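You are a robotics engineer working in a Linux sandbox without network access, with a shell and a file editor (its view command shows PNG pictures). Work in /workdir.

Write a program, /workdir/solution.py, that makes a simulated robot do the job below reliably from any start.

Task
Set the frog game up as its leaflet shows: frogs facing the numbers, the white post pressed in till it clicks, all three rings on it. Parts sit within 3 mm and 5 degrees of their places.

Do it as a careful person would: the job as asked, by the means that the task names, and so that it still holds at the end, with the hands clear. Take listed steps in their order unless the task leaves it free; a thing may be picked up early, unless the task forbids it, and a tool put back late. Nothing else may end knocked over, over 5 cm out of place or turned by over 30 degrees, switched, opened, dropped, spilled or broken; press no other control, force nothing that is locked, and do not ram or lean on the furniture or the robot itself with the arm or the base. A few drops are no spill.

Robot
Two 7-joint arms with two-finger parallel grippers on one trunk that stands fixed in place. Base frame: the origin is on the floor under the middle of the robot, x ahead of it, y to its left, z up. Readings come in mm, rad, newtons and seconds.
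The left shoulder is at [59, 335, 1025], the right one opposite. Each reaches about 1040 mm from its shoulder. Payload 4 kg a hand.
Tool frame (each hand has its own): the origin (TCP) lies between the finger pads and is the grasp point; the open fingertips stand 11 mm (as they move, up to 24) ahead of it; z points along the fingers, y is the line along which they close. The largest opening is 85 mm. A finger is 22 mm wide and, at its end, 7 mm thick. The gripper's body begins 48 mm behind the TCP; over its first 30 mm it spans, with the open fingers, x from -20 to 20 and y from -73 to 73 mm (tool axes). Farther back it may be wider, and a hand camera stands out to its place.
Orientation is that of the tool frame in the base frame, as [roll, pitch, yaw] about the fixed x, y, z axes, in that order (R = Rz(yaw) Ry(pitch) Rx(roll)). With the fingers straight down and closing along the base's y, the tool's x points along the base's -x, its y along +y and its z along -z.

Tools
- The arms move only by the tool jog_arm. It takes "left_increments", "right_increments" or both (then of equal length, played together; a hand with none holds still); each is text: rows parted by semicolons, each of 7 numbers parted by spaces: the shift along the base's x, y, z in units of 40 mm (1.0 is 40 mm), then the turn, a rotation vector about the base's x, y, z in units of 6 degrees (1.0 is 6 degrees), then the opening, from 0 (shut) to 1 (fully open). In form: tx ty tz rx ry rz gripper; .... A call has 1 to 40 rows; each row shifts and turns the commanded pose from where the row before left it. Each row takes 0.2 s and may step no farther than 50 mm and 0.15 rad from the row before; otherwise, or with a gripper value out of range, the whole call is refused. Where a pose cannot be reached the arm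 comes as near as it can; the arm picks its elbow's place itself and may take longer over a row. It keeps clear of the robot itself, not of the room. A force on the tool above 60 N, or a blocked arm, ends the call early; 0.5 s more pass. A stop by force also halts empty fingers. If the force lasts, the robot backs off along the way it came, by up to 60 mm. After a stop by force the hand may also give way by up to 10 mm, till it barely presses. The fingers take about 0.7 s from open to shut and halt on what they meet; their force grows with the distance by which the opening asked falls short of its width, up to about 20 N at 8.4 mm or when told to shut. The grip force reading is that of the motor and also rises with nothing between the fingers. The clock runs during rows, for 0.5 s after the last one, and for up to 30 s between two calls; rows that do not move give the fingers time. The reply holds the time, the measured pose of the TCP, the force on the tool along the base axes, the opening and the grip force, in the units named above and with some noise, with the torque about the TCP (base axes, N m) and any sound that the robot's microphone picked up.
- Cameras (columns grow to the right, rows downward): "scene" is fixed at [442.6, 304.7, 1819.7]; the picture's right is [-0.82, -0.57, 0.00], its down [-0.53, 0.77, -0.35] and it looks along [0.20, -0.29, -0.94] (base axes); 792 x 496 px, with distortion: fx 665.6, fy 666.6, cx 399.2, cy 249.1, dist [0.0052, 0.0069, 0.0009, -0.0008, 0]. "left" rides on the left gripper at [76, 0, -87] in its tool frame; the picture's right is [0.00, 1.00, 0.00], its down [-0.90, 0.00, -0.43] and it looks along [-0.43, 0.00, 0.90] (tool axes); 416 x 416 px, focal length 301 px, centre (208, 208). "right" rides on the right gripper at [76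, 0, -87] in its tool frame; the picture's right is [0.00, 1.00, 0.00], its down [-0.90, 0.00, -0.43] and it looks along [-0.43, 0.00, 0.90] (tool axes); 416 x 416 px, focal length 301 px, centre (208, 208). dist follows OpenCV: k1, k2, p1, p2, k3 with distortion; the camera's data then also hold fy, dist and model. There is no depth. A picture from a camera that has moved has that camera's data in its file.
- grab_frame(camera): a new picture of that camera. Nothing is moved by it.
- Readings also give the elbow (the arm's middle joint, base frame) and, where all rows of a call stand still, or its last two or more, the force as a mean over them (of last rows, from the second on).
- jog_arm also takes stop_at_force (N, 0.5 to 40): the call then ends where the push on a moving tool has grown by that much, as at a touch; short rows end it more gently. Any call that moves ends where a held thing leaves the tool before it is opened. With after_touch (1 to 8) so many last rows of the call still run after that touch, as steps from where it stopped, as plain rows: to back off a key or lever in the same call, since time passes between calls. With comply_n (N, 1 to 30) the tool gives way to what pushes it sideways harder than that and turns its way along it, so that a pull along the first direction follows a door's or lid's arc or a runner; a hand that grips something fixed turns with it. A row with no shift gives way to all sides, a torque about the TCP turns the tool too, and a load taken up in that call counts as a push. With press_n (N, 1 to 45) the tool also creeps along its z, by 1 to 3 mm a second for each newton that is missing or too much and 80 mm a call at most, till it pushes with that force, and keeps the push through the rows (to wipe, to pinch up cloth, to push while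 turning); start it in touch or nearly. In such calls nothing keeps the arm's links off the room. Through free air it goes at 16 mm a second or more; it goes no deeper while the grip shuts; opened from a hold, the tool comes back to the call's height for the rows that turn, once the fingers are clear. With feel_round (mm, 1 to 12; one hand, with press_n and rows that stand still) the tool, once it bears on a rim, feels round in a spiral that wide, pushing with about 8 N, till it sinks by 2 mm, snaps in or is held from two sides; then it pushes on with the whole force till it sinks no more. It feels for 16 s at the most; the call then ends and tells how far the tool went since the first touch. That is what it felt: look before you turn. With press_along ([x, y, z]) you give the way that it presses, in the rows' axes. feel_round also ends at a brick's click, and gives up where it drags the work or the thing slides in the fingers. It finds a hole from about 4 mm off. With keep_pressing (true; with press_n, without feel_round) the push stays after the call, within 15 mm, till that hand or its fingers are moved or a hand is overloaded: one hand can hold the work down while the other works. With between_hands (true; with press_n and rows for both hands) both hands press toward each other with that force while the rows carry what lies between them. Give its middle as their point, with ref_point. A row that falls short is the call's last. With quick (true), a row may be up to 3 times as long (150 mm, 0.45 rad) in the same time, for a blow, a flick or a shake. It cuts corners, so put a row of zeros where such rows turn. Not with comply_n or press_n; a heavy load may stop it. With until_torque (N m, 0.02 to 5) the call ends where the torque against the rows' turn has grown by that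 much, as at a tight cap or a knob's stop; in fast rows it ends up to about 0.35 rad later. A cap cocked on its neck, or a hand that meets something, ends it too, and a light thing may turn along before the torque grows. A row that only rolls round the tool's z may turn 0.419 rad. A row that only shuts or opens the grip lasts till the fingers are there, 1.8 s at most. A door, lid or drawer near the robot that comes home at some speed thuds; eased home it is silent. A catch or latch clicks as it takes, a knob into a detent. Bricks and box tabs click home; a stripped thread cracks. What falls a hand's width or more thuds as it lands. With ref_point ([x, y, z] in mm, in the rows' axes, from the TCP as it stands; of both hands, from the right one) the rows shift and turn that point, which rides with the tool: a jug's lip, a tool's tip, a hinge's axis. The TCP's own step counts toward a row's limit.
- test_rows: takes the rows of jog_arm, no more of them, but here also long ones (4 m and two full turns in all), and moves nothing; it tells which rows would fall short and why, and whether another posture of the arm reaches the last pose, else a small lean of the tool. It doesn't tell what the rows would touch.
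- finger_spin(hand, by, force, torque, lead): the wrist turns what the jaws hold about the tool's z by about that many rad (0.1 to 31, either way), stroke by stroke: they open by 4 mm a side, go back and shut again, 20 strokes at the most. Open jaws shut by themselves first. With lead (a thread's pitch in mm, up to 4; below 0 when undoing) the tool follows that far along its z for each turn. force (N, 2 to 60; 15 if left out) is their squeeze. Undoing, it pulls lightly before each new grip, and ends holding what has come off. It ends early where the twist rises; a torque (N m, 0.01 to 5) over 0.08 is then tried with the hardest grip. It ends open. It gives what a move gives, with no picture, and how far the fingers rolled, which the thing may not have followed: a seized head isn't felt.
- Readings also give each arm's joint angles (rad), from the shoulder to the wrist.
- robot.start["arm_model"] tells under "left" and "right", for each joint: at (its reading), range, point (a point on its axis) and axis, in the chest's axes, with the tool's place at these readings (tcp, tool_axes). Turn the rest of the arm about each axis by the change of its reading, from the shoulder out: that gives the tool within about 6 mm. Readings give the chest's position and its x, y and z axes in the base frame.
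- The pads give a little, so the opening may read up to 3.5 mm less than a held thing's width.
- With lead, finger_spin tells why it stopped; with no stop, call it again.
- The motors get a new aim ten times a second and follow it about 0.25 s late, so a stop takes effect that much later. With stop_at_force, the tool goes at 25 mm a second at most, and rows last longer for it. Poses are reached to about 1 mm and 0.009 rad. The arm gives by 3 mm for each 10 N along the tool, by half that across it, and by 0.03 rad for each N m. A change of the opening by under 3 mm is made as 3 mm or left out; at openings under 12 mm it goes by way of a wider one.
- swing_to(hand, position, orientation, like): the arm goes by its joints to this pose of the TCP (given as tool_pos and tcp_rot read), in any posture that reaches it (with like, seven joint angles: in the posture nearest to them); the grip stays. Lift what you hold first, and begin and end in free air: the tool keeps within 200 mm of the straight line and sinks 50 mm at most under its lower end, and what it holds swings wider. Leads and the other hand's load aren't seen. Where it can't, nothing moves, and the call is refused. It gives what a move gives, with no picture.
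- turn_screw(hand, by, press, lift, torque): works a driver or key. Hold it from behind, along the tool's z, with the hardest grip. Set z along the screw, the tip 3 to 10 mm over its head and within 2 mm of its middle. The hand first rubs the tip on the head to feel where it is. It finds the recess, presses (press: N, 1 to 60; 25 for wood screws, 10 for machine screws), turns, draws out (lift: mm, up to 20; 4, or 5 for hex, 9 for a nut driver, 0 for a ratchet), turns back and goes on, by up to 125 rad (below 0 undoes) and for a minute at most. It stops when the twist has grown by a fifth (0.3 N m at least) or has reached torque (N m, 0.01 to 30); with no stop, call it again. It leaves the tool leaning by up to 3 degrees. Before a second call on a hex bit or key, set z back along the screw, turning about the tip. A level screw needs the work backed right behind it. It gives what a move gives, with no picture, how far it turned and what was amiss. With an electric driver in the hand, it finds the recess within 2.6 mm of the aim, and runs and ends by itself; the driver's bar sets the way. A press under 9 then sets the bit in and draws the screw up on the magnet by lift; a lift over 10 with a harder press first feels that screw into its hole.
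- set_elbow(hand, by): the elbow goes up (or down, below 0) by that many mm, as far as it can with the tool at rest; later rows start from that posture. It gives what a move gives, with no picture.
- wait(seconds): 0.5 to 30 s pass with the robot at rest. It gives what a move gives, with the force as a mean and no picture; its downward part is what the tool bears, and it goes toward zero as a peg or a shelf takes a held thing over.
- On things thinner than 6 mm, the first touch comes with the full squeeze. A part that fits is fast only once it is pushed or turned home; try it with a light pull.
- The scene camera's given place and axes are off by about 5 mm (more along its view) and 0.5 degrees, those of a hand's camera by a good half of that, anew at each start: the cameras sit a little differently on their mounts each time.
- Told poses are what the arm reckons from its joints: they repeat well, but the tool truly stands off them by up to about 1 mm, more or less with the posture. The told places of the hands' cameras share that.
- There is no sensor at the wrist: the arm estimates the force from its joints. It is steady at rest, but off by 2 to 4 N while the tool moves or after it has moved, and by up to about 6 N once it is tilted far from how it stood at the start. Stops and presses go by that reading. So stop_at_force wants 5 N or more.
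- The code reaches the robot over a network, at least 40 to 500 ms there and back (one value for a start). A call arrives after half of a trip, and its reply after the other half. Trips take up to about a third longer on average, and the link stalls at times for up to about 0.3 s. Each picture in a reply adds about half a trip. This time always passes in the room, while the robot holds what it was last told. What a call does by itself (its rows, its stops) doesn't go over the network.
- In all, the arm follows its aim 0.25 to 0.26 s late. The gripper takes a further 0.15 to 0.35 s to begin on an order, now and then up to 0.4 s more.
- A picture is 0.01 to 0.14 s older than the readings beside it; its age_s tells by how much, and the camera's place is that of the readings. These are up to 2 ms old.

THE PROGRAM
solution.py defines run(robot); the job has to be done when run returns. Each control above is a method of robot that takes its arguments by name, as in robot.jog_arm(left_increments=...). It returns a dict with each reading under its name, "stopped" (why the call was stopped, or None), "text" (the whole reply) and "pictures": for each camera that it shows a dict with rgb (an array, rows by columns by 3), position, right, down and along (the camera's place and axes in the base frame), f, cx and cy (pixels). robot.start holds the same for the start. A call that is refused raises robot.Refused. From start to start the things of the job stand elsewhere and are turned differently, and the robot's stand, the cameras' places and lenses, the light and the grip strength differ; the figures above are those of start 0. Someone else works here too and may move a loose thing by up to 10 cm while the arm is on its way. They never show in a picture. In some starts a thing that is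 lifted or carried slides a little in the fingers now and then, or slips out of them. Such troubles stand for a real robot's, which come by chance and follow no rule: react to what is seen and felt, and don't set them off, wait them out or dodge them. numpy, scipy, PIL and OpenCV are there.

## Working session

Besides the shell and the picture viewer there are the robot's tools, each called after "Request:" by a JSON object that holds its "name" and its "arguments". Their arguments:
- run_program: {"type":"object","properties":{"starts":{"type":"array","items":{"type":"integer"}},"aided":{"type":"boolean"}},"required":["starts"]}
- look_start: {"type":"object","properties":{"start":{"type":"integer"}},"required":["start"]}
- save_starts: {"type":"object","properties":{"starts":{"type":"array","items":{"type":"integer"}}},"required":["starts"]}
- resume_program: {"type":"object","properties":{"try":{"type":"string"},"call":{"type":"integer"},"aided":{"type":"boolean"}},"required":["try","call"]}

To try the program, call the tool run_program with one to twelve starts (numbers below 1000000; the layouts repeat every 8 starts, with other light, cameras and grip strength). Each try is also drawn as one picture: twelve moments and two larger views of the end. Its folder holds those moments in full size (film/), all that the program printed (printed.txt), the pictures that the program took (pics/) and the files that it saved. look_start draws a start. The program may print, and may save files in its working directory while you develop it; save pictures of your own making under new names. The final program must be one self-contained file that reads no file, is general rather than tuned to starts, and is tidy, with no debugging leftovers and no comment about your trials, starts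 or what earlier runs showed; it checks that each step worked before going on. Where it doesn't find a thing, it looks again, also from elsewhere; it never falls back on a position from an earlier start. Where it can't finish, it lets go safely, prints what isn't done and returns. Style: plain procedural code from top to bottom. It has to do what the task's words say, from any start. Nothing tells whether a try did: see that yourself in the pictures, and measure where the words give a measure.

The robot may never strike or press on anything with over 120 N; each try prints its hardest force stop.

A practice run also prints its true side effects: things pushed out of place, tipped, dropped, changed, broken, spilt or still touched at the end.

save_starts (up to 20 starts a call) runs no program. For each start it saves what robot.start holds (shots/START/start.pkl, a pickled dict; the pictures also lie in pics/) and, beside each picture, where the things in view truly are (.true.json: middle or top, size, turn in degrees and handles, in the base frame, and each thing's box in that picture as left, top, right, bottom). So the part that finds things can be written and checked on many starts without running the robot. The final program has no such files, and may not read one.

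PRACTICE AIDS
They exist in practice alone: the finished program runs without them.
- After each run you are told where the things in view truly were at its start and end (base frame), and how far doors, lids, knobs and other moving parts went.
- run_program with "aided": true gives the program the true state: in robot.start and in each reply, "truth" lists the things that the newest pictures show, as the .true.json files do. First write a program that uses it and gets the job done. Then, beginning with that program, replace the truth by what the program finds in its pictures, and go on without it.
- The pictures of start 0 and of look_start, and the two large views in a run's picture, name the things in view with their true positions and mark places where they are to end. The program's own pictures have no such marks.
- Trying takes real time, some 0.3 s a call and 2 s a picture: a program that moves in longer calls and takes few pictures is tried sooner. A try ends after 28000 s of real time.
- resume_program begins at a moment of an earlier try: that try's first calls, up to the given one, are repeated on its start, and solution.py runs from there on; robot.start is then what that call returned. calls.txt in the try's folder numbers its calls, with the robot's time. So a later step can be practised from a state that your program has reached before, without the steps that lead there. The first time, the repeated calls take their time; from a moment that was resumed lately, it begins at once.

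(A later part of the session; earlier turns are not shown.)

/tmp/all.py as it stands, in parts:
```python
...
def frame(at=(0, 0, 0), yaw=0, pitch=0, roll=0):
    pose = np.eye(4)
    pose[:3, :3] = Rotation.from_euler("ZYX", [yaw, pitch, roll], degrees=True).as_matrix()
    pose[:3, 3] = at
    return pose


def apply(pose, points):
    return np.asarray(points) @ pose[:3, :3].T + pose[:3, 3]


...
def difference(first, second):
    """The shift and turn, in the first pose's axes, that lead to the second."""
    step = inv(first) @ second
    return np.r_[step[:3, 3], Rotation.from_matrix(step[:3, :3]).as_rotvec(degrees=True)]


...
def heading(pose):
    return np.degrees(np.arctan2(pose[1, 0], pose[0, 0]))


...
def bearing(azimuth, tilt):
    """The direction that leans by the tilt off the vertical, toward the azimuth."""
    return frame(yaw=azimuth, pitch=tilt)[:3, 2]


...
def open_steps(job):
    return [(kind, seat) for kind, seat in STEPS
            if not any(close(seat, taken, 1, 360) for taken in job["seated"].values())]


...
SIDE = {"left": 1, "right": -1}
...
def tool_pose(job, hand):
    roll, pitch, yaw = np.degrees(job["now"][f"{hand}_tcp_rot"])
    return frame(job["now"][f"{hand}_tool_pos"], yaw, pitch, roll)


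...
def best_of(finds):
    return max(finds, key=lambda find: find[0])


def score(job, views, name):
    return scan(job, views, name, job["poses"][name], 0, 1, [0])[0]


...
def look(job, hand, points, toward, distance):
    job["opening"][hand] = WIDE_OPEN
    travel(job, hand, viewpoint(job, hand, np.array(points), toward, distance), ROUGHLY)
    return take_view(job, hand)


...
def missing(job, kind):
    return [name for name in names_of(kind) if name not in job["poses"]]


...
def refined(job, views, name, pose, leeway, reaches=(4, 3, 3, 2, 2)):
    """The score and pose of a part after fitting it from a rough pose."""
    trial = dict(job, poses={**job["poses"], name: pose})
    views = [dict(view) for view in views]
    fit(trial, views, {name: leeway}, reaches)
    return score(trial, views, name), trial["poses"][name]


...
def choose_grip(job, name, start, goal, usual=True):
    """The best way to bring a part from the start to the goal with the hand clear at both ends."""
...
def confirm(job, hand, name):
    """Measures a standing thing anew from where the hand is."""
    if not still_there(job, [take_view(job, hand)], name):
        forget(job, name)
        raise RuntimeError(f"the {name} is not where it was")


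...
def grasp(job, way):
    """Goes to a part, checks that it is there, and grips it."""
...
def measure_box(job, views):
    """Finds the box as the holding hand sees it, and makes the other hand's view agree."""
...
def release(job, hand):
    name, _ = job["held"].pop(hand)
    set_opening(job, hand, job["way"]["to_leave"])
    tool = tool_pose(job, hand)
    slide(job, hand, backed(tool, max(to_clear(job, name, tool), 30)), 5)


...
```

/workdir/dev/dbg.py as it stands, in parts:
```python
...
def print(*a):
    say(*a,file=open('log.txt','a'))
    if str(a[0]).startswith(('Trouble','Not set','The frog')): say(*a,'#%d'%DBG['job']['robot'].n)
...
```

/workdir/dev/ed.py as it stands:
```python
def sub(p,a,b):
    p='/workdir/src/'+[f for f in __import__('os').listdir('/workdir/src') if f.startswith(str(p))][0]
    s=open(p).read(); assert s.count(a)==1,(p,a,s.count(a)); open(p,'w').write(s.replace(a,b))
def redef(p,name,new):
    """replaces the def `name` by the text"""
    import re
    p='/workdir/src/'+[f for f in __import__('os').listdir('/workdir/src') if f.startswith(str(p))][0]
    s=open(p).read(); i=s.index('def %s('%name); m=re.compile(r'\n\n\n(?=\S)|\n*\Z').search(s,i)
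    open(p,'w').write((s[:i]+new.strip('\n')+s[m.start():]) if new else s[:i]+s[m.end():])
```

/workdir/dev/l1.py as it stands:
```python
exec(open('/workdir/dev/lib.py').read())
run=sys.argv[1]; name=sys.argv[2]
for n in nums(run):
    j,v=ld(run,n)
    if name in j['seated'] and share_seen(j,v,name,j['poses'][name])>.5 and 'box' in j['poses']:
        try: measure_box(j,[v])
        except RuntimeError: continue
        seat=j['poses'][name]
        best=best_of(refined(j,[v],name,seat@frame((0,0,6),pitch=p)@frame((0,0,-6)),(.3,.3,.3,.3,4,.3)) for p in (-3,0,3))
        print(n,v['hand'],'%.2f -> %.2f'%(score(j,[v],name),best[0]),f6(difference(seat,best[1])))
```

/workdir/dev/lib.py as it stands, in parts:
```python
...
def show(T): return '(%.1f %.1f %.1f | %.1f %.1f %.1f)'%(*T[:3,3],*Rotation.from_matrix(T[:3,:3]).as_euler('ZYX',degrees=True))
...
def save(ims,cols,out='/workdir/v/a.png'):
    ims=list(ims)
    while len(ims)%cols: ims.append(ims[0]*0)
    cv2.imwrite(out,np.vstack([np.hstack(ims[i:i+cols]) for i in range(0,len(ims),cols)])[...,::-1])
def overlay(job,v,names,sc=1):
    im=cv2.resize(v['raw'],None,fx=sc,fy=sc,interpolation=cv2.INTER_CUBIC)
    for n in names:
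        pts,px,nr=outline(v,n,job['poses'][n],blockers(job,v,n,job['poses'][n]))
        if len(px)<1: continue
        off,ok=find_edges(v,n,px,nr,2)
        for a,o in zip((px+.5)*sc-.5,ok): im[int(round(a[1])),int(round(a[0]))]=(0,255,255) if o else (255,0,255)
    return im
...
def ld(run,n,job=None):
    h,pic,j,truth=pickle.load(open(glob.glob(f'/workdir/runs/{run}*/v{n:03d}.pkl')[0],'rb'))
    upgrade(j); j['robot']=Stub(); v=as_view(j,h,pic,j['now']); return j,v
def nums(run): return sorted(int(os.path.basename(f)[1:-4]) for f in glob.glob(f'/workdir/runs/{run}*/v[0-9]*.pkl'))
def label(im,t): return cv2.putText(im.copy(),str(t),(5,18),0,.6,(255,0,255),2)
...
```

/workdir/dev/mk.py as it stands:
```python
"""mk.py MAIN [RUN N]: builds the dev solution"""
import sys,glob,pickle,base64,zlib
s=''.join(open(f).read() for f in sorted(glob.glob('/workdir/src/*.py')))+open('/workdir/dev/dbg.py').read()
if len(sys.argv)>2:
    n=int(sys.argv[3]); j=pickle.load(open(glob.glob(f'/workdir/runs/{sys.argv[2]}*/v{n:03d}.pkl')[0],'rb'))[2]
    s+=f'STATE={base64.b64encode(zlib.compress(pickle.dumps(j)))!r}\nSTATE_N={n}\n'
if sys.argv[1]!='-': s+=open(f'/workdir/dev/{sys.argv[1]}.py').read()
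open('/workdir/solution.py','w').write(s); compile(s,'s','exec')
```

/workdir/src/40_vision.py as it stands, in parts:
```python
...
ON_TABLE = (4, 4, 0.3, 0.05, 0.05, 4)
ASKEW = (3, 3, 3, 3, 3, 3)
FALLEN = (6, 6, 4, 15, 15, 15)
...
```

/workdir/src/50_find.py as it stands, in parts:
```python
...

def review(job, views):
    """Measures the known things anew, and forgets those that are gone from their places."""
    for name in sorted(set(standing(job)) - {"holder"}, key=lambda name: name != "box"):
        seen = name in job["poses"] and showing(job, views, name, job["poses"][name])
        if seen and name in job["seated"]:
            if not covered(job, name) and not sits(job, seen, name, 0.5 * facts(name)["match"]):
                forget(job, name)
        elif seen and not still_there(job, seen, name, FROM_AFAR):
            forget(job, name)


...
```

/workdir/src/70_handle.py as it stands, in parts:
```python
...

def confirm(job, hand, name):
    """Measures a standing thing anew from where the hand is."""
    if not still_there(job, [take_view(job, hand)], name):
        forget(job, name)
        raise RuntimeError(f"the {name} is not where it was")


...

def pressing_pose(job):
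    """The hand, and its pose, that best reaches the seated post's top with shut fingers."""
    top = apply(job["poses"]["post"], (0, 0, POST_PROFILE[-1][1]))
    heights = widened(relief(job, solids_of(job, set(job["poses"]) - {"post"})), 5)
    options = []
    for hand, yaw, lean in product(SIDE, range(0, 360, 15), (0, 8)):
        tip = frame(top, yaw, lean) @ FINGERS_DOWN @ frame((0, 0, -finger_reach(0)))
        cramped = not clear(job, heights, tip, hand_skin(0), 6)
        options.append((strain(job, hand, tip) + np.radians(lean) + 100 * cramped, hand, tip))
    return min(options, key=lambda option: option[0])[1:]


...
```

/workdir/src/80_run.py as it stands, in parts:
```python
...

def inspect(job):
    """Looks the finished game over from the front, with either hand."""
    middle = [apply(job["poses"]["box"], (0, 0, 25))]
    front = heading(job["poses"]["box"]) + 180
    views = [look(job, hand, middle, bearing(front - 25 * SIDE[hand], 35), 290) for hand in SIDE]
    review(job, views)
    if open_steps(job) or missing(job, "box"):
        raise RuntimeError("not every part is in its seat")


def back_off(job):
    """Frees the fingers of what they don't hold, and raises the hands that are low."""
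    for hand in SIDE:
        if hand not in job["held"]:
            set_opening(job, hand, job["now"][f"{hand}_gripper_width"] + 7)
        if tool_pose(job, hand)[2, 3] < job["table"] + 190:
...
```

```bash
cd /workdir; grep -A22 "== blue board 1" runs/035_start56/log.txt | cut -c1-200; python - <<'E'
exec(open('/workdir/dev/lib.py').read())
ims=[]
for n in nums('035_start56'):
    if 229<=n<=257:
        j,v=ld('035_start56',n); print(n,v['hand'],show(inv(j['poses']['box'])@tool_pose(j,'right')),j['now']['right_ft_force'])
        ims.append(label(overlay(j,v,['red board']),n))
save(ims,4)
E
```

```text
== blue board 1 right cost 1.1 w8 lean 40>40  t 561.5 call 231
  #234 fit blue board 1 0.89 [-0.13 -0.41 0.00 -0.00 0.00 -0.09]
  #243 fit box 0.59 [-0.06 0.04 -0.18 -0.02 -0.00 0.06]
  #243 held blue board 1 0.75 [-0.16 1.64 0.09 0.52 0.08 0.21]
  #243 held blue board 1 0.75 [-0.16 1.64 0.10 0.51 0.08 0.21]
  #243 fit blue board 1 0.74 [-0.00 0.04 0.04 0.00 0.00 0.01]; box 0.59 [-0.46 0.02 -0.32 -0.00 -0.00 -0.02]
  #247 fit box 0.60 [0.45 0.05 -0.02 -0.01 0.00 0.03]
  #247 held blue board 1 0.75 [-0.15 -0.53 -0.22 -0.10 0.18 -0.16]
  #247 held blue board 1 0.76 [-0.16 -0.55 -0.25 -0.10 0.19 -0.17]
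  #247 fit blue board 1 0.76 [-0.18 0.03 0.04 -0.00 0.15 -0.06]; box 0.61 [-0.36 0.06 -0.32 -0.01 0.00 -0.03]
    #250 off seat [-0.35 -0.54 3.82 0.01 -0.09 -0.19] [-1.9, -1.1, -1.5]
    #251 jog_a [('press', 12)] [-5.6, -3.9, 11.6] 8.0 
    #251 off seat [-0.43 -1.03 1.05 -0.22 -0.13 -0.26] [-5.6, -3.9, 11.6]
  #253 fit box 0.62 [0.49 -0.31 0.04 0.01 -0.00 -0.01]
  #253 held blue board 1 0.78 [0.08 -0.15 -0.49 0.05 0.03 0.16]
  #253 held blue board 1 0.78 [0.10 -0.12 -0.49 0.09 0.01 0.16]
  #253 fit blue board 1 0.78 [0.09 0.00 -0.03 0.04 -0.07 0.03]; box 0.63 [-0.18 -0.00 0.42 0.00 0.01 -0.01]
  #257 fit box 0.62 [-0.60 -0.21 -0.04 0.01 0.01 0.01]
== blue board 2 right cost 0.9 w8 lean 25>25  t 622.0 call 258
  #260 fit blue board 2 0.88 [-0.25 0.71 -0.04 -0.00 0.00 -0.12]
  #269 fit box 0.84 [0.28 -0.74 -0.07 0.01 0.00 -0.01]
  #269 held blue board 2 0.82 [-0.36 1.17 -0.05 0.15 0.37 -0.08]
  #269 held blue board 2 0.82 [-0.36 1.17 -0.06 0.15 0.37 -0.08]
229 right (90.7 -5.4 131.5 | 89.7 -35.0 -179.6) [0.0, 0.0, -2.5]
230 left (90.7 -5.4 131.5 | 89.7 -35.0 -179.6) [0.0, 0.0, -2.5]
234 right (48.6 -231.6 68.1 | -66.5 -40.0 -179.9) [-3.3, -2.0, -1.3]
242 right (7.4 100.2 82.7 | -0.2 -40.2 -179.8) [-1.2, -1.8, -2.7]
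243 left (7.4 100.2 82.7 | -0.2 -40.2 -179.8) [-1.2, -1.8, -2.7]
246 right (9.3 100.1 64.1 | 0.0 -41.1 179.8) [-2.4, -1.4, -1.5]
247 left (9.3 100.1 64.1 | 0.0 -41.1 179.8) [-2.4, -1.4, -1.5]
252 right (9.4 99.5 48.5 | -0.7 -40.9 -179.3) [-5.6, -3.9, 11.6]
253 left (9.4 99.5 48.5 | -0.7 -40.9 -179.3) [-5.6, -3.9, 11.6]
256 right (8.3 100.5 104.7 | -0.3 -40.6 -179.4) [-0.3, -1.9, -3.0]
257 left (8.3 100.5 104.7 | -0.3 -40.6 -179.4) [-0.3, -1.9, -3.0]
```

View /workdir/v/a.png

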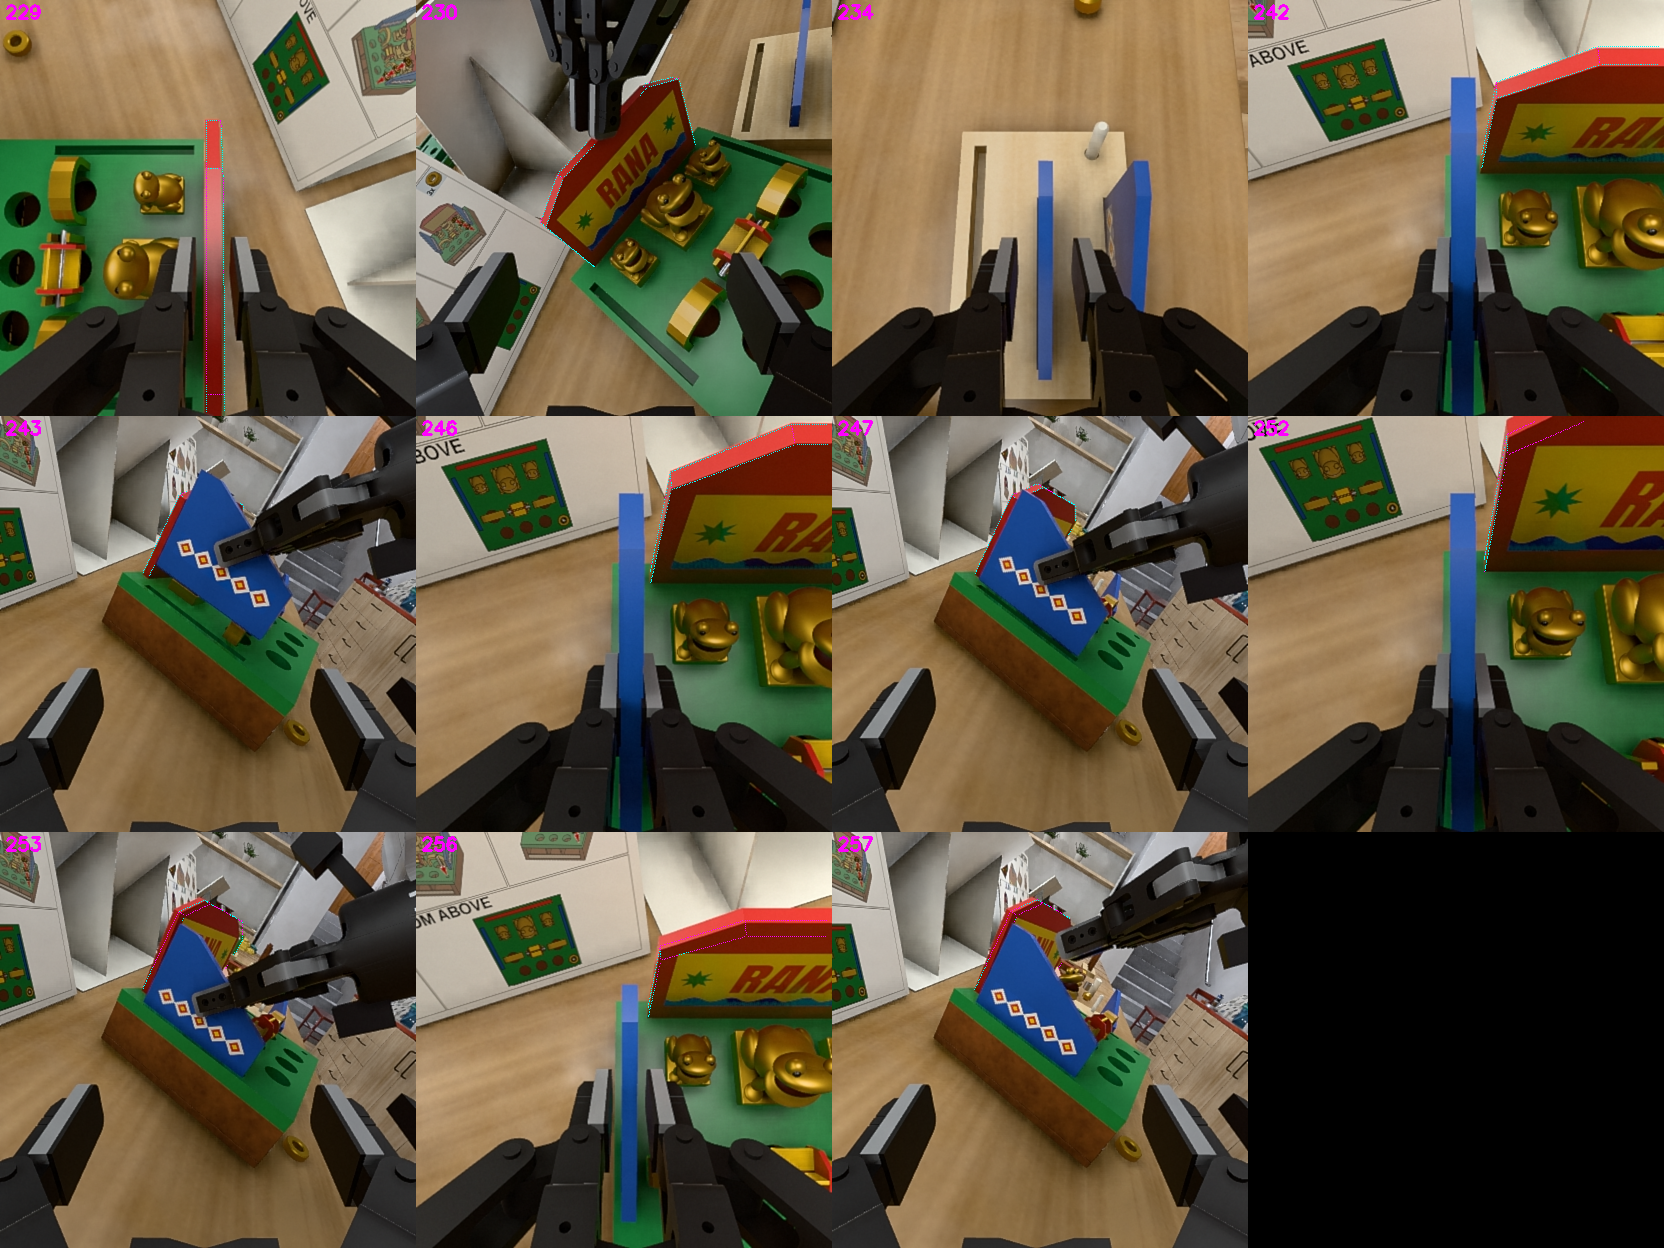

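```bash
cd /workdir; cat > dev/l2.py <<'E'
exec(open('/workdir/dev/lib.py').read())
for run in sys.argv[1:]:
    ns=nums(run)[-2:]; V=[]
    for n in ns:
        j,v=ld(run,n); V.append(v)
    if len(j['seated'])<13: print(run,'incomplete'); continue
    try: measure_box(j,V)
    except RuntimeError: print(run,'no box'); continue
    out=[]
    for name in ('red board','blue board 1','blue board 2'):
        seat=j['poses'][name]
        best=best_of(refined(j,V,name,seat@frame((0,0,6),pitch=p)@frame((0,0,-6)),(.3,.3,.3,4,4,.3)) for p in (-3,0,3))
        d=difference(seat,best[1])
        out.append('%.2f>%.2f %5.1f %5.1f'%(score(j,V,name),best[0],d[3],d[4]))
    print(run,*out,sep=' | ',flush=True)
E
R=$(cd runs; ls -d 021_* 023_* 028_* 033_* 034_* 035_*); python dev/l2.py $(echo $R | tr ' ' '\n' | awk 'NR%2') > /tmp/a.txt & python dev/l2.py $(echo $R | tr ' ' '\n' | awk 'NR%2==0') > /tmp/b.txt; wait; sort /tmp/a.txt /tmp/b.txt
```

```text
021_start28 | 0.77>0.78  -0.1  -0.1 | 0.74>0.75  -0.1   0.1 | 0.74>0.74  -0.0  -0.1
021_start29 | 0.76>0.76  -0.0  -0.1 | 0.74>0.75  -0.0  -0.1 | 0.71>0.71  -0.1   0.1
021_start30 | 0.77>0.78  -0.1   0.0 | 0.73>0.72  -0.0  -0.1 | 0.73>0.75  -0.0   0.2
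021_start31 | 0.78>0.79   0.1   0.1 | 0.74>0.73   0.1  -0.2 | 0.76>0.77  -0.1   0.2
021_start32 | 0.77>0.79   0.0  -0.0 | 0.73>0.74   0.2  -0.1 | 0.74>0.74   0.1  -0.1
021_start33 | 0.77>0.78   0.0  -0.1 | 0.76>0.77   0.3   0.3 | 0.76>0.76   0.1  -0.0
021_start34 | 0.77>0.78   0.0   0.1 | 0.74>0.75  -0.1   0.3 | 0.77>0.79  -0.1  -0.2
021_start35 | 0.77>0.77  -0.0  -0.0 | 0.74>0.74  -0.0  -0.1 | 0.75>0.75   0.0   0.0
021_start36 | 0.76>0.77  -0.1  -0.0 | 0.73>0.73   0.2   0.1 | 0.72>0.73  -0.1   0.2
021_start37 | 0.77>0.76  -0.1  -0.1 | 0.74>0.74   0.0  -0.0 | 0.74>0.75   0.1   0.0
021_start38 | 0.78>0.78   0.2  -0.0 | 0.72>0.70  -0.1  -0.4 | 0.74>0.74  -0.1   0.0
021_start39 | 0.77>0.78  -0.0  -0.0 | 0.72>0.73   0.1  -0.0 | 0.74>0.74  -0.0   0.2
023_start40 | 0.78>0.79  -0.1  -0.0 | 0.72>0.73  -0.1  -0.0 | 0.73>0.74  -0.3   0.3
023_start41 | 0.78>0.79   0.1  -0.1 | 0.76>0.76   0.1   0.1 | 0.76>0.76   0.0  -0.1
023_start42 | 0.75>0.76  -0.2   0.0 | 0.73>0.74  -0.1   0.2 | 0.66>0.70  -0.2  -0.1
023_start43 | 0.78>0.78   0.0  -0.1 | 0.72>0.72  -0.0  -0.0 | 0.73>0.73  -0.2   0.1
023_start44 | 0.75>0.77   0.0  -0.1 | 0.72>0.73  -0.0   0.2 | 0.71>0.73   0.1   0.1
023_start45 | 0.75>0.76  -0.1  -0.0 | 0.76>0.75   0.0   0.0 | 0.73>0.73   0.0   0.1
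023_start46 | 0.79>0.79  -0.1  -0.1 | 0.74>0.75  -0.0   0.1 | 0.73>0.74  -0.1  -0.0
023_start47 | 0.77>0.79   0.1  -0.1 | 0.73>0.72  -0.1  -0.4 | 0.75>0.75  -0.2  -0.1
023_start48 | 0.78>0.79   0.0  -0.0 | 0.73>0.73   0.1  -0.1 | 0.77>0.77  -0.3   0.1
023_start49 | 0.77>0.77   0.0   0.0 | 0.76>0.76   0.0  -0.1 | 0.74>0.74   0.3   0.1
023_start50 | 0.77>0.78   0.0   0.0 | 0.74>0.75  -0.1   0.2 | 0.76>0.76  -0.2  -0.3
023_start51 | 0.77>0.78   0.0  -0.0 | 0.78>0.77  -0.0  -0.2 | 0.74>0.75  -0.2   0.2
028_start52 | 0.78>0.78  -0.0   0.0 | 0.72>0.73  -0.1   0.1 | 0.74>0.74   0.0  -0.1
028_start53 | 0.78>0.77   0.0  -0.1 | 0.75>0.75   0.1   0.1 | 0.77>0.77   0.3   0.1
028_start54 | 0.78>0.77   0.1  -0.0 | 0.74>0.72  -0.2  -0.2 | 0.73>0.73   0.2  -0.0
028_start55 | 0.77>0.77   0.1  -0.0 | 0.71>0.71   0.0  -0.2 | 0.74>0.75  -0.1  -0.0
028_start56 incomplete
028_start57 | 0.75>0.74  -0.0  -0.2 | 0.73>0.76  -0.2  -0.1 | 0.72>0.73  -0.3   0.2
028_start58 | 0.77>0.78  -0.0  -0.1 | 0.72>0.73   0.0   0.2 | 0.69>0.70   0.1  -0.1
028_start59 | 0.78>0.79  -0.1   0.0 | 0.70>0.72  -0.0  -0.0 | 0.74>0.75  -0.1   0.3
028_start60 incomplete
028_start61 | 0.77>0.76  -0.0  -0.1 | 0.73>0.73   0.1  -0.0 | 0.73>0.73   0.1   0.1
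028_start62 | 0.46>0.79   0.0   3.0 | 0.75>0.76   0.2  -0.2 | 0.72>0.72  -0.1  -0.1
028_start63 | 0.74>0.75   0.0   0.1 | 0.72>0.72   0.1  -0.2 | 0.73>0.74   0.1   0.2
033_start23 | 0.79>0.79   0.1  -0.0 | 0.68>0.69  -0.1  -0.1 | 0.75>0.76  -0.3   0.2
033_start56 | 0.77>0.78  -0.0   0.1 | 0.73>0.74   0.3   0.0 | 0.74>0.74  -0.0  -0.1
033_start57 | 0.74>0.75   0.0  -0.2 | 0.74>0.75  -0.2  -0.2 | 0.72>0.73  -0.3   0.1
033_start60 | 0.77>0.77   0.1  -0.0 | 0.72>0.73   0.0   0.0 | 0.73>0.73  -0.1  -0.0
034_start60 | 0.76>0.78  -0.0  -0.0 | 0.74>0.74   0.0   0.2 | 0.71>0.72  -0.1  -0.1
035_start56 | 0.41>0.80   0.0   3.3 | 0.71>0.73  -0.0  -0.2 | 0.74>0.75  -0.0   0.2
035_start64 | 0.80>0.80  -0.1   0.0 | 0.74>0.74   0.1  -0.1 | 0.69>0.70  -0.1   0.3
035_start65 | 0.75>0.75   0.1  -0.2 | 0.72>0.73  -0.0  -0.0 | 0.74>0.76   0.1   0.2
035_start66 | 0.78>0.78   0.0  -0.0 | 0.77>0.78  -0.2  -0.3 | 0.73>0.74  -0.0   0.1
035_start67 | 0.78>0.79  -0.1  -0.1 | 0.71>0.73   0.1   0.3 | 0.74>0.75  -0.1   0.1
035_start68 | 0.78>0.78  -0.0  -0.1 | 0.77>0.77  -0.1  -0.1 | 0.73>0.74  -0.1   0.1
035_start69 | 0.75>0.76   0.0  -0.1 | 0.73>0.73  -0.0  -0.0 | 0.72>0.74   0.1   0.1
035_start70 | 0.75>0.76   0.1  -0.0 | 0.71>0.72   0.1   0.0 | 0.75>0.75  -0.0   0.1
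035_start71 | 0.77>0.78   0.0  -0.0 | 0.70>0.70   0.1   0.1 | 0.74>0.76  -0.2   0.3
035_start72 | 0.79>0.80  -0.2  -0.2 | 0.73>0.74  -0.1   0.1 | 0.74>0.75   0.0   0.2
035_start73 | 0.75>0.77  -0.0  -0.1 | 0.76>0.77   0.0  -0.1 | 0.74>0.75   0.2   0.2
035_start74 | 0.76>0.77  -0.0   0.1 | 0.73>0.74   0.2   0.1 | 0.77>0.77   0.0  -0.2
```

```bash
cd /workdir; python dev/l1.py 028_start62 "red board"; grep -n "^==\|Trouble" runs/028_start62/log.txt | tail -9;  grep -A60 "== red board" runs/028_start62/log.txt | grep -v "held\|fit" | cut -c1-200 | head -24
```

```text
234 right 0.86 -> 0.88 [0.00 -0.06 0.02 0.06 -0.23 -0.08]
235 left 0.78 -> 0.78 [-0.04 -0.05 -0.04 -0.00 -0.01 0.02]
255 left 0.64 -> 0.64 [0.20 -0.05 0.04 -0.06 -0.10 0.04]
263 left 0.32 -> 0.65 [-0.32 -0.01 0.07 0.03 3.00 0.00]
267 left 0.31 -> 0.66 [-0.31 -0.01 0.08 0.04 2.98 0.02]
279 left 0.18 -> 0.73 [-0.35 -0.04 -0.04 0.00 3.08 0.02]
283 left 0.17 -> 0.73 [-0.36 -0.05 -0.03 -0.05 2.98 0.06]
289 left 0.16 -> 0.73 [-0.35 -0.02 -0.00 -0.06 2.97 0.08]
293 left 0.17 -> 0.73 [-0.35 -0.04 0.01 -0.01 2.93 0.04]
336 right 0.57 -> 0.82 [-0.31 -0.02 -0.08 -0.10 3.40 0.02]
340 right 0.62 -> 0.82 [-0.32 -0.01 -0.12 -0.03 3.04 -0.03]
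348 right 0.67 -> 0.81 [-0.34 -0.01 -0.17 -0.02 2.73 -0.01]
360 right 0.57 -> 0.81 [-0.30 -0.02 -0.03 -0.15 3.40 0.02]
364 right 0.60 -> 0.83 [-0.31 -0.01 -0.06 -0.14 3.28 -0.00]
372 right 0.61 -> 0.82 [-0.31 -0.01 -0.05 -0.11 3.20 0.03]
399 left 0.45 -> 0.81 [-0.28 -0.04 -0.03 0.04 3.09 0.02]
402 right 0.47 -> 0.78 [-0.28 -0.05 0.04 0.02 2.91 -0.03]
84:== bridge 1 right cost 0.4 w16 lean 20>20  t 403.8 call 156
102:== bridge 2 right cost 0.4 w16 lean 15>15  t 466.3 call 184
119:== red board right cost 2.6 w8 lean 50>50  t 516.1 call 210
134:== blue board 2 right cost 6.4 w8 lean 20>20  t 570.1 call 236
155:== blue board 1 right cost 4.3 w8 lean 0>0  t 658.5 call 268
172:== post right cost 0.1 w10 lean 20>20  t 712.0 call 294
187:== ring 3 left cost 0.1 w28 lean 20>20  t 773.0 call 324
201:== ring 2 left cost 0.2 w28 lean 20>20  t 834.1 call 349
215:== ring 1 left cost 0.2 w28 lean 15>15  t 892.6 call 373
== red board right cost 2.6 w8 lean 50>50  t 516.1 call 210
    #228 off seat [0.17 -0.32 4.46 -0.19 -0.16 -0.10] [3.3, -0.1, 2.1]
    #229 jog_a [('press', 12)] [1.9, -0.3, 9.5] 8.0 
    #229 off seat [0.54 0.39 0.09 0.15 -0.42 -0.12] [1.9, -0.3, 9.5]
== blue board 2 right cost 6.4 w8 lean 20>20  t 570.1 call 236
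    #258 off seat [0.49 -0.79 10.90 -0.24 -0.29 0.07] [0.9, -1.1, 7.3]
    #259 jog_a [('press', 7)] [0.9, -1.0, 7.2] 8.0 
    #259 off seat [0.48 -0.79 10.90 -0.24 -0.29 0.13] [0.9, -1.0, 7.2]
    #260 off seat [-0.85 -1.05 -0.75 -1.67 -0.61 -0.55] [1.5, -1.2, 2.0]
    #261 jog_a [('press', 12)] [-2.0, -3.1, 11.1] 8.0 
    #261 off seat [-0.53 -1.52 -0.98 -1.84 -0.60 -0.55] [-2.0, -3.1, 11.1]
== blue board 1 right cost 4.3 w8 lean 0>0  t 658.5 call 268
    #286 off seat [-0.03 -0.33 3.46 -0.34 0.12 -0.32] [1.4, -1.4, 0.9]
    #287 jog_a [('press', 12)] [-2.1, -1.9, 11.4] 8.0 
    #287 off seat [0.09 -0.63 0.26 -0.34 0.12 -0.32] [-2.1, -1.9, 11.4]
== post right cost 0.1 w10 lean 20>20  t 712.0 call 294
```

```bash
cd /workdir; cat > /tmp/e.py <<'E'
exec(open('/workdir/dev/ed.py').read())
sub(50,'''def review(job, views):''','''def lean_of(job, views, name):
    """By how much a seated board leans in its slot."""
    seat = job["poses"][name]
    _, pose = best_of(refined(job, views, name, seat @ frame(pitch=lean), IN_SLOT)
                      for lean in (-3, 0, 3))
    return abs(difference(seat, pose)[4])


def review(job, views):''')
sub(40,'''ASKEW = (''','''IN_SLOT = (0.4, 0.4, 0.4, 4, 4, 0.3)
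ASKEW = (''')
sub(70,'''    confirm(job, hand, name)
    pick = job''','''    confirm(job, hand, "box" if name in job["seated"] else name)
    pick = job''')
sub(70,'''def pressing_pose(job):''','''def straighten(job, name):
    """Sets a board upright in its slot, by closing the fingers where it ought to stand."""
    way = choose_grip(job, name, job["poses"][name], job["poses"][name])
    if way["cost"] == np.inf:
        raise RuntimeError(f"the {name} leans and is out of reach")
    grasp(job, dict(way, to_take=30))
    release(job, way["hand"])


def pressing_pose(job):''')
redef(80,'inspect','''
def inspect(job):
    """Looks the finished game over from the front, with either hand."""
    middle = [apply(job["poses"]["box"], (0, 0, 25))]
    front = heading(job["poses"]["box"]) + 180
    views = [look(job, hand, middle, bearing(front - 25 * SIDE[hand], 35), 290) for hand in SIDE]
    review(job, views)
    if open_steps(job) or missing(job, "box"):
        raise RuntimeError("not every part is in its seat")
    measure_box(job, views)
    for name in job["seated"]:
        if "board" in name and lean_of(job, views, name) > 1.5:
            straighten(job, name)
            raise RuntimeError(f"the {name} leaned, so the game is looked over again")
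''')
E
python /tmp/e.py; cat > dev/l3.py <<'E'
exec(open('/workdir/dev/lib.py').read())
for run in sys.argv[1:]:
    ns=nums(run)[-2:]; V=[]
    for n in ns:
        j,v=ld(run,n); V.append(v)
    if len(j['seated'])<13: continue
    review(j,V); measure_box(j,V); out=[]
    for name in ('red board','blue board 1','blue board 2'):
        w=choose_grip(j,name,j['poses'][name],j['poses'][name])
        out.append('lean %.1f cost %.1f %s %s'%(lean_of(j,V,name),w['cost'],w.get('hand'),w.get('to_take')))
    print(run,len(j['seated']),*out,sep=' | ',flush=True)
E
R=$(cd runs; ls -d 028_* 035_*); python dev/l3.py $(echo $R | tr ' ' '\n' | awk 'NR%2') > /tmp/a.txt & python dev/l3.py $(echo $R | tr ' ' '\n' | awk 'NR%2==0') > /tmp/b.txt; wait; sort /tmp/a.txt /tmp/b.txt;  ls runs/035_start56/v3[89]*.pkl
```

```text
028_start52 | 13 | lean 0.0 cost 0.6 right 24 | lean 0.1 cost 0.0 right 24 | lean 0.0 cost 0.0 left 24
028_start53 | 13 | lean 0.1 cost 1.5 left 24 | lean 0.0 cost 0.0 right 24 | lean 0.0 cost 0.0 left 24
028_start54 | 13 | lean 0.0 cost 2.7 right 24 | lean 0.1 cost 0.0 left 24 | lean 0.1 cost 0.0 right 24
028_start55 | 13 | lean 0.0 cost 2.0 right 24 | lean 0.1 cost 0.0 left 24 | lean 0.1 cost 0.0 right 24
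028_start57 | 13 | lean 0.1 cost 0.8 left 24 | lean 0.0 cost 0.0 left 24 | lean 0.1 cost 0.0 right 24
028_start58 | 13 | lean 0.0 cost 0.4 right 24 | lean 0.1 cost 0.0 right 24 | lean 0.0 cost 0.0 left 24
028_start59 | 13 | lean 0.0 cost 0.5 right 24 | lean 0.1 cost 0.0 left 24 | lean 0.2 cost 0.0 right 24
028_start61 | 13 | lean 0.1 cost 1.7 left 24 | lean 0.1 cost 0.0 left 24 | lean 0.0 cost 0.0 right 24
028_start62 | 13 | lean 2.9 cost 3.4 right 24 | lean 0.1 cost 0.0 right 24 | lean 0.1 cost 0.0 left 24
028_start63 | 13 | lean 0.1 cost 1.8 right 24 | lean 0.1 cost 0.0 left 24 | lean 0.1 cost 0.0 right 24
035_start56 | 13 | lean 3.2 cost 0.3 right 24 | lean 0.1 cost 0.0 left 24 | lean 0.1 cost 0.0 right 24
035_start64 | 13 | lean 0.0 cost 0.3 right 24 | lean 0.1 cost 0.0 left 24 | lean 0.2 cost 0.0 right 24
035_start65 | 13 | lean 0.3 cost 0.2 left 24 | lean 0.0 cost 0.0 left 24 | lean 0.1 cost 0.0 right 24
035_start66 | 13 | lean 0.0 cost 0.4 right 24 | lean 0.3 cost 0.0 left 24 | lean 0.0 cost 0.0 right 24
035_start67 | 13 | lean 0.1 cost 0.6 right 24 | lean 0.1 cost 0.0 left 24 | lean 0.2 cost 0.0 right 24
035_start68 | 13 | lean 0.1 cost 0.7 right 24 | lean 0.0 cost 0.0 left 24 | lean 0.1 cost 0.0 right 24
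035_start69 | 13 | lean 0.1 cost 1.8 left 24 | lean 0.0 cost 0.0 left 24 | lean 0.0 cost 0.0 right 24
035_start70 | 13 | lean 0.0 cost 3.6 right 24 | lean 0.0 cost 0.0 left 24 | lean 0.0 cost 0.0 right 24
035_start71 | 13 | lean 0.0 cost 1.9 right 24 | lean 0.0 cost 0.0 left 24 | lean 0.2 cost 0.0 right 24
035_start72 | 13 | lean 0.2 cost 0.3 right 24 | lean 0.1 cost 0.0 left 24 | lean 0.1 cost 0.0 right 24
035_start73 | 13 | lean 0.1 cost 0.7 left 24 | lean 0.0 cost 0.0 left 24 | lean 0.1 cost 0.0 right 24
035_start74 | 13 | lean 0.1 cost 0.4 right 24 | lean 0.1 cost 0.0 right 24 | lean 0.1 cost 0.0 left 24
runs/035_start56/v380.pkl
runs/035_start56/v387.pkl
runs/035_start56/v388.pkl
runs/035_start56/v391.pkl
runs/035_start56/v394.pkl
```

```bash
cd /workdir; python dev/mk.py - 035_start56 394
```

```text
(no output)
```

Request:
{"name": "resume_program", "arguments": {"try": "035_start56", "call": 394}}

```text
start 56: the program ran to its end; ended at 1120 s after 53 calls; force stops 0; side effects: none; picture: runs/036_start56/film.png
truly, at the start (base frame, mm): frog game box middle [739.0, -10.0, 786.0], turned -85.0 degrees; red back board middle [719.0, -281.0, 804.0], turned -86.0 degrees; blue side board middle [666.0, -265.0, 791.0], turned -86.0 degrees; brass bridge middle [539.0, -161.0, 761.0], turned -116.0 degrees; blue side board middle [614.0, -269.0, 791.0], turned -86.0 degrees; brass bridge middle [673.0, -435.0, 761.0], turned -55.0 degrees; big brass frog middle [755.0, 268.0, 772.0], turned -59.0 degrees; small brass frog middle [746.0, 349.0, 763.0], turned -65.0 degrees; small brass frog middle [744.0, 158.0, 763.0], turned -100.0 degrees; paddle spinner middle [553.0, 141.0, 755.0], turned -110.0 degrees; throwing ring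 middle [686.0, 356.0, 744.0], turned -78.0 degrees; throwing ring middle [659.0, 258.0, 744.0], turned -94.0 degrees; throwing ring middle [589.0, 54.0, 744.0], turned -71.0 degrees; white ring post middle [633.0, -367.0, 775.0], turned -86.0 degrees; board holder middle [667.0, -285.0, 750.0], turned -86.0 degrees
truly, at the end (base frame, mm): frog game box middle [697.0, -22.0, 786.0], turned -110.0 degrees; red back board middle [783.0, -52.0, 852.0], turned -110.0 degrees; blue side board middle [746.0, 67.0, 839.0], turned -20.0 degrees; brass bridge middle [698.0, 43.0, 816.0], turned -110.0 degrees; blue side board middle [679.0, -121.0, 839.0], turned -20.0 degrees; brass bridge middle [657.0, -72.0, 816.0], turned 70.0 degrees; big brass frog middle [740.0, -38.0, 836.0], turned -110.0 degrees; small brass frog middle [764.0, 16.0, 827.0], turned -110.0 degrees; small brass frog middle [725.0, -93.0, 827.0], turned -109.0 degrees; paddle spinner middle [678.0, -15.0, 824.0], turned -110.0 degrees; throwing ring middle [595.0, -84.0, 817.0], turned -86.0 degrees; throwing ring middle [595.0, -84.0, 808.0], turned -101.0 degrees; throwing ring middle [595.0, -83.0, 826.0], turned -71.0 degrees; white ring post middle [594.0, -83.0, 822.0], turned -78.0 degrees; brass roof knob middle [640.0, -540.0, 752.0], turned -90.0 degrees; board holder middle [667.0, -284.0, 750.0], turned -86.0 degrees
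Trouble: the red board leaned, so the game is looked over again. #422
The frog game is set up. #447
```

```bash
cd /workdir; python dev/mk.py - 028_start62 402; cut -c1-220 runs/035_start64/log.txt | grep -v " held " | sed -n 8,50p; echo; cut -c1-220 runs/035_start74/log.txt | grep -B4 -A6 Trouble
```

```text
  #42 fit box 0.81 [0.30 0.66 -0.07 -0.00 -0.00 0.72]
  #44 fit box 0.82 [-0.09 -0.06 -0.07 -0.00 0.01 0.04]
  #47 fit box 0.82 [0.47 -0.07 -0.10 -0.00 0.01 -0.30]
== small frog 1 left cost 0.3 w30 lean 25>25  t 202.6 call 47
  #49 fit small frog 1 0.75 [-0.15 -0.21 -0.13 0.00 0.01 -2.96]
  #55 forget small frog 1 (741.4 99.8 822.7 | -13.1 -0.1 0.1)
Trouble: the small frog 1 slipped out of the fingers.
  #75 odd posture left [-34.  83. -70.  61.  23.  48.  65.] [632.  60.  50.] 201
    #78 swing [('hand', 'left')] [1.3, -1.6, -2.7] 84.7 
  #80 identify small frog 1 [794. 117. 763.] -> (811.2 108.8 757.7 | -31.1 -85.4 -1.6) tilt 85 score 0.68 
survey #80 box 698 -25 805 -20; red board 720 -282 746 4; blue board 1 666 -266 746 4; blue board 2 614 -269 746 4; spinner 554 141 755 161; holder 668 -286 741 4; post 634 -369 748 13; ring 1 589 54 740 3; ring 2 659 25
== small frog 2 left cost 0.5 w30 lean 25>25  t 296.7 call 80
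  #82 fit small frog 2 0.75 [0.52 0.19 -0.10 0.00 0.01 -2.34]
  #91 fit box 0.71 [0.03 0.87 -0.12 0.03 0.02 0.02]
  #91 fit small frog 2 0.53 [0.14 0.16 -0.43 0.26 -0.47 0.22]; box 0.71 [-0.00 0.03 0.07 0.02 0.00 -0.00]
Trouble: the left hand did not come over the place.
  #96 odd posture left [-49.  68. -63.  96.  29.  48.  77.] [491.  52.  95.] 233
    #97 jog_a [('stop_', 8)] [-0.8, -0.4, -0.7] 27.5 stopped in row 11 (left hand): the force on the tool changed by as much as was asked; the commanded pose now lies on the row's line, as far along as the tool got
    #97 off seat [-309.12 275.47 -52.99 -0.38 -0.14 -70.11] [-0.8, -0.4, -0.7]
    #98 jog_a [('press', 7)] [-2.8, -0.6, 7.1] 27.5 
    #98 off seat [-308.84 275.14 -53.19 -0.30 -0.20 -70.10] [-2.8, -0.6, 7.1]
  #100 forget small frog 2 (529.4 269.1 751.7 | -90.2 -0.3 -0.1)
    #102 swing [('hand', 'left')] [1.1, -2.3, -3.4] 85.1 
  #119 odd posture left [-79.  88. -71. 101.  22.  46.  82.] [462.  68.  94.] 321
    #122 swing [('hand', 'left')] [1.4, -2.5, -2.6] 85.1 
  #124 identify small frog 2 [529. 268. 763.] -> (529.1 267.9 740.7 | -89.6 0.0 -0.0) tilt 0 score 0.68 
survey #124 box 698 -25 805 -20; red board 720 -282 746 4; blue board 1 666 -266 746 4; blue board 2 614 -269 746 4; spinner 554 141 755 160; holder 668 -286 741 4; post 634 -368 748 17; ring 1 589 54 740 2; ring 2 659 2
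== small frog 2 left cost 0.9 w30 lean 25>25  t 462.8 call 124
  #126 fit small frog 2 0.73 [0.28 -0.29 -0.07 0.00 0.00 2.99]
  #135 fit box 0.71 [-0.23 0.85 -0.18 0.02 0.02 0.06]
  #135 fit small frog 2 0.73 [0.02 0.01 0.14 0.05 0.08 -0.13]; box 0.72 [-0.00 0.01 0.01 0.01 -0.01 0.00]
  #139 fit box 0.71 [-0.32 0.96 0.02 0.01 0.01 -0.04]
  #139 fit small frog 2 0.75 [-0.04 0.02 0.03 0.02 0.09 -0.03]; box 0.71 [-0.01 0.03 0.09 -0.00 -0.02 0.01]
    #142 off seat [-0.98 0.17 2.39 0.17 0.28 -0.14] [-2.1, -1.2, -2.8]
    #143 jog_a [('press', 12)] [-7.9, 3.5, 10.4] 30.4 
    #143 off seat [-0.26 0.11 0.81 0.06 -0.13 0.14] [-7.9, 3.5, 10.4]
  #145 fit box 0.72 [-0.09 0.75 -0.16 0.01 0.01 -0.03]
  #145 fit small frog 2 0.68 [-0.00 0.02 0.06 0.04 0.05 0.03]; box 0.72 [-0.00 0.04 0.01 -0.01 -0.02 -0.00]
  #149 fit box 0.72 [-0.35 0.30 0.03 -0.01 0.01 0.06]
== small frog 1 left cost 6.4 w30 lean 25>25 TABLE (621.9 353.1 750.4 | -30.0 -35.0 0.0) t 546.6 call 150
  #152 fit small frog 1 0.66 [-0.13 0.41 0.56 2.17 -0.00 0.17]
  NO WATCHER
  #165 fit small frog 1 0.67 [-0.02 -0.05 0.00 -0.08 -0.00 0.04]; box 0.00 [0.00 0.00 0.00 0.00 0.00 -0.00]

  #316 fit box 0.81 [-0.44 -0.15 0.17 0.01 -0.00 0.00]
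    #321 jog_a [('press', 26)] [0.6, -4.4, 25.4] 0.0 heard: snap
== ring 3 left cost 0.1 w28 lean 20>20  t 901.0 call 322
  #324 fit ring 3 0.75 [0.11 -0.82 -0.10 0.00 0.00 -0.28]
Trouble: the fingers missed the ring 3.
  #346 forget ring 3 (636.2 267.0 739.5 | -0.8 -0.0 0.0)
  #354 identify ring 3 [706. 202. 744.] -> (705.6 201.8 739.7 | -13.5 -0.0 0.0) tilt 0 score 0.69 
survey #354 box 698 -5 804 -19; holder 711 -294 740 0; ring 1 594 315 740 -1; ring 2 604 176 739 -1; ring 3 706 202 740 -14 MISSING []
== ring 3 left cost 0.1 w28 lean 25>25  t 1019.4 call 354
  #356 fit ring 3 0.77 [0.49 -0.87 -0.12 0.00 0.00 -0.02]
  #365 fit box 0.79 [-0.31 0.75 -0.07 0.01 -0.04 -0.05]
```

Request:
{"name": "resume_program", "arguments": {"try": "028_start62", "call": 402}}

```text
start 62: the program ran to its end; ended at 9005 s after 2200 calls; force stops 1, the hardest at 60 N; side effects: none; picture: runs/037_start62/film.png
truly, at the start (base frame, mm): frog game box middle [739.0, -33.0, 786.0], turned -70.0 degrees; red back board middle [791.0, -358.0, 804.0], turned -123.0 degrees; blue side board middle [758.0, -314.0, 791.0], turned -123.0 degrees; brass bridge middle [551.0, -183.0, 761.0], turned -114.0 degrees; blue side board middle [714.0, -286.0, 791.0], turned -123.0 degrees; brass bridge middle [600.0, -260.0, 761.0], turned -123.0 degrees; big brass frog middle [741.0, 253.0, 772.0], turned -104.0 degrees; small brass frog middle [696.0, 344.0, 763.0], turned -72.0 degrees; small brass frog middle [758.0, 148.0, 763.0], turned -87.0 degrees; paddle spinner middle [615.0, 208.0, 755.0], turned -98.0 degrees; throwing ring middle [608.0, 309.0, 744.0], turned -69.0 degrees; throwing ring middle [707.0, 157.0, 744.0], turned -77.0 degrees; throwing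 ring middle [565.0, 91.0, 744.0], turned -114.0 degrees; white ring post middle [670.0, -376.0, 775.0], turned -123.0 degrees; board holder middle [747.0, -330.0, 750.0], turned -123.0 degrees
truly, at the end (base frame, mm): frog game box middle [691.0, 0.0, 786.0], turned -69.0 degrees; red back board middle [799.0, 226.0, 750.0], turned 170.0 degrees; blue side board middle [694.0, -175.0, 750.0], turned 2.0 degrees; brass bridge middle [693.0, -64.0, 816.0], turned -69.0 degrees; blue side board middle [686.0, 191.0, 751.0], turned 21.0 degrees; brass bridge middle [650.0, 49.0, 816.0], turned 111.0 degrees; big brass frog middle [734.0, 17.0, 836.0], turned -70.0 degrees; small brass frog middle [717.0, 72.0, 827.0], turned -69.0 degrees; small brass frog middle [759.0, -36.0, 827.0], turned -69.0 degrees; paddle spinner middle [671.0, -6.0, 824.0], turned -69.0 degrees; throwing ring middle [624.0, -16.0, 765.0], turned -69.0 degrees; throwing ring middle [601.0, 195.0, 744.0], turned 16.0 degrees; white ring post middle [670.0, -376.0, 775.0], turned -123.0 degrees; brass roof knob middle [640.0, -540.0, 752.0], turned -90.0 degrees; short lantern candle middle [625.0, -620.0, 771.0], turned -90.0 degrees; board holder middle [747.0, -330.0, 750.0], turned -123.0 degrees
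Trouble: the right hand did not get through (stopped in row 24 (right hand): the force on the tool passed its limit at 60 N (the readings are from after the stop); the commanded pose is now the measured one). #654
Trouble: the right hand did not come over the place. #959
Trouble: the right hand did not come over the place. #1193
Trouble: no grip brings a red board to its seat. #1544
Trouble: no grip brings a red board to its seat. #1829
Trouble: no grip brings a red board to its seat. #2096
Trouble: no grip brings a red board to its seat. #2358
Trouble: the right hand did not get through (None). #2596
Not set up: red board, blue board, blue board, post, ring, ring, ring #2602
```

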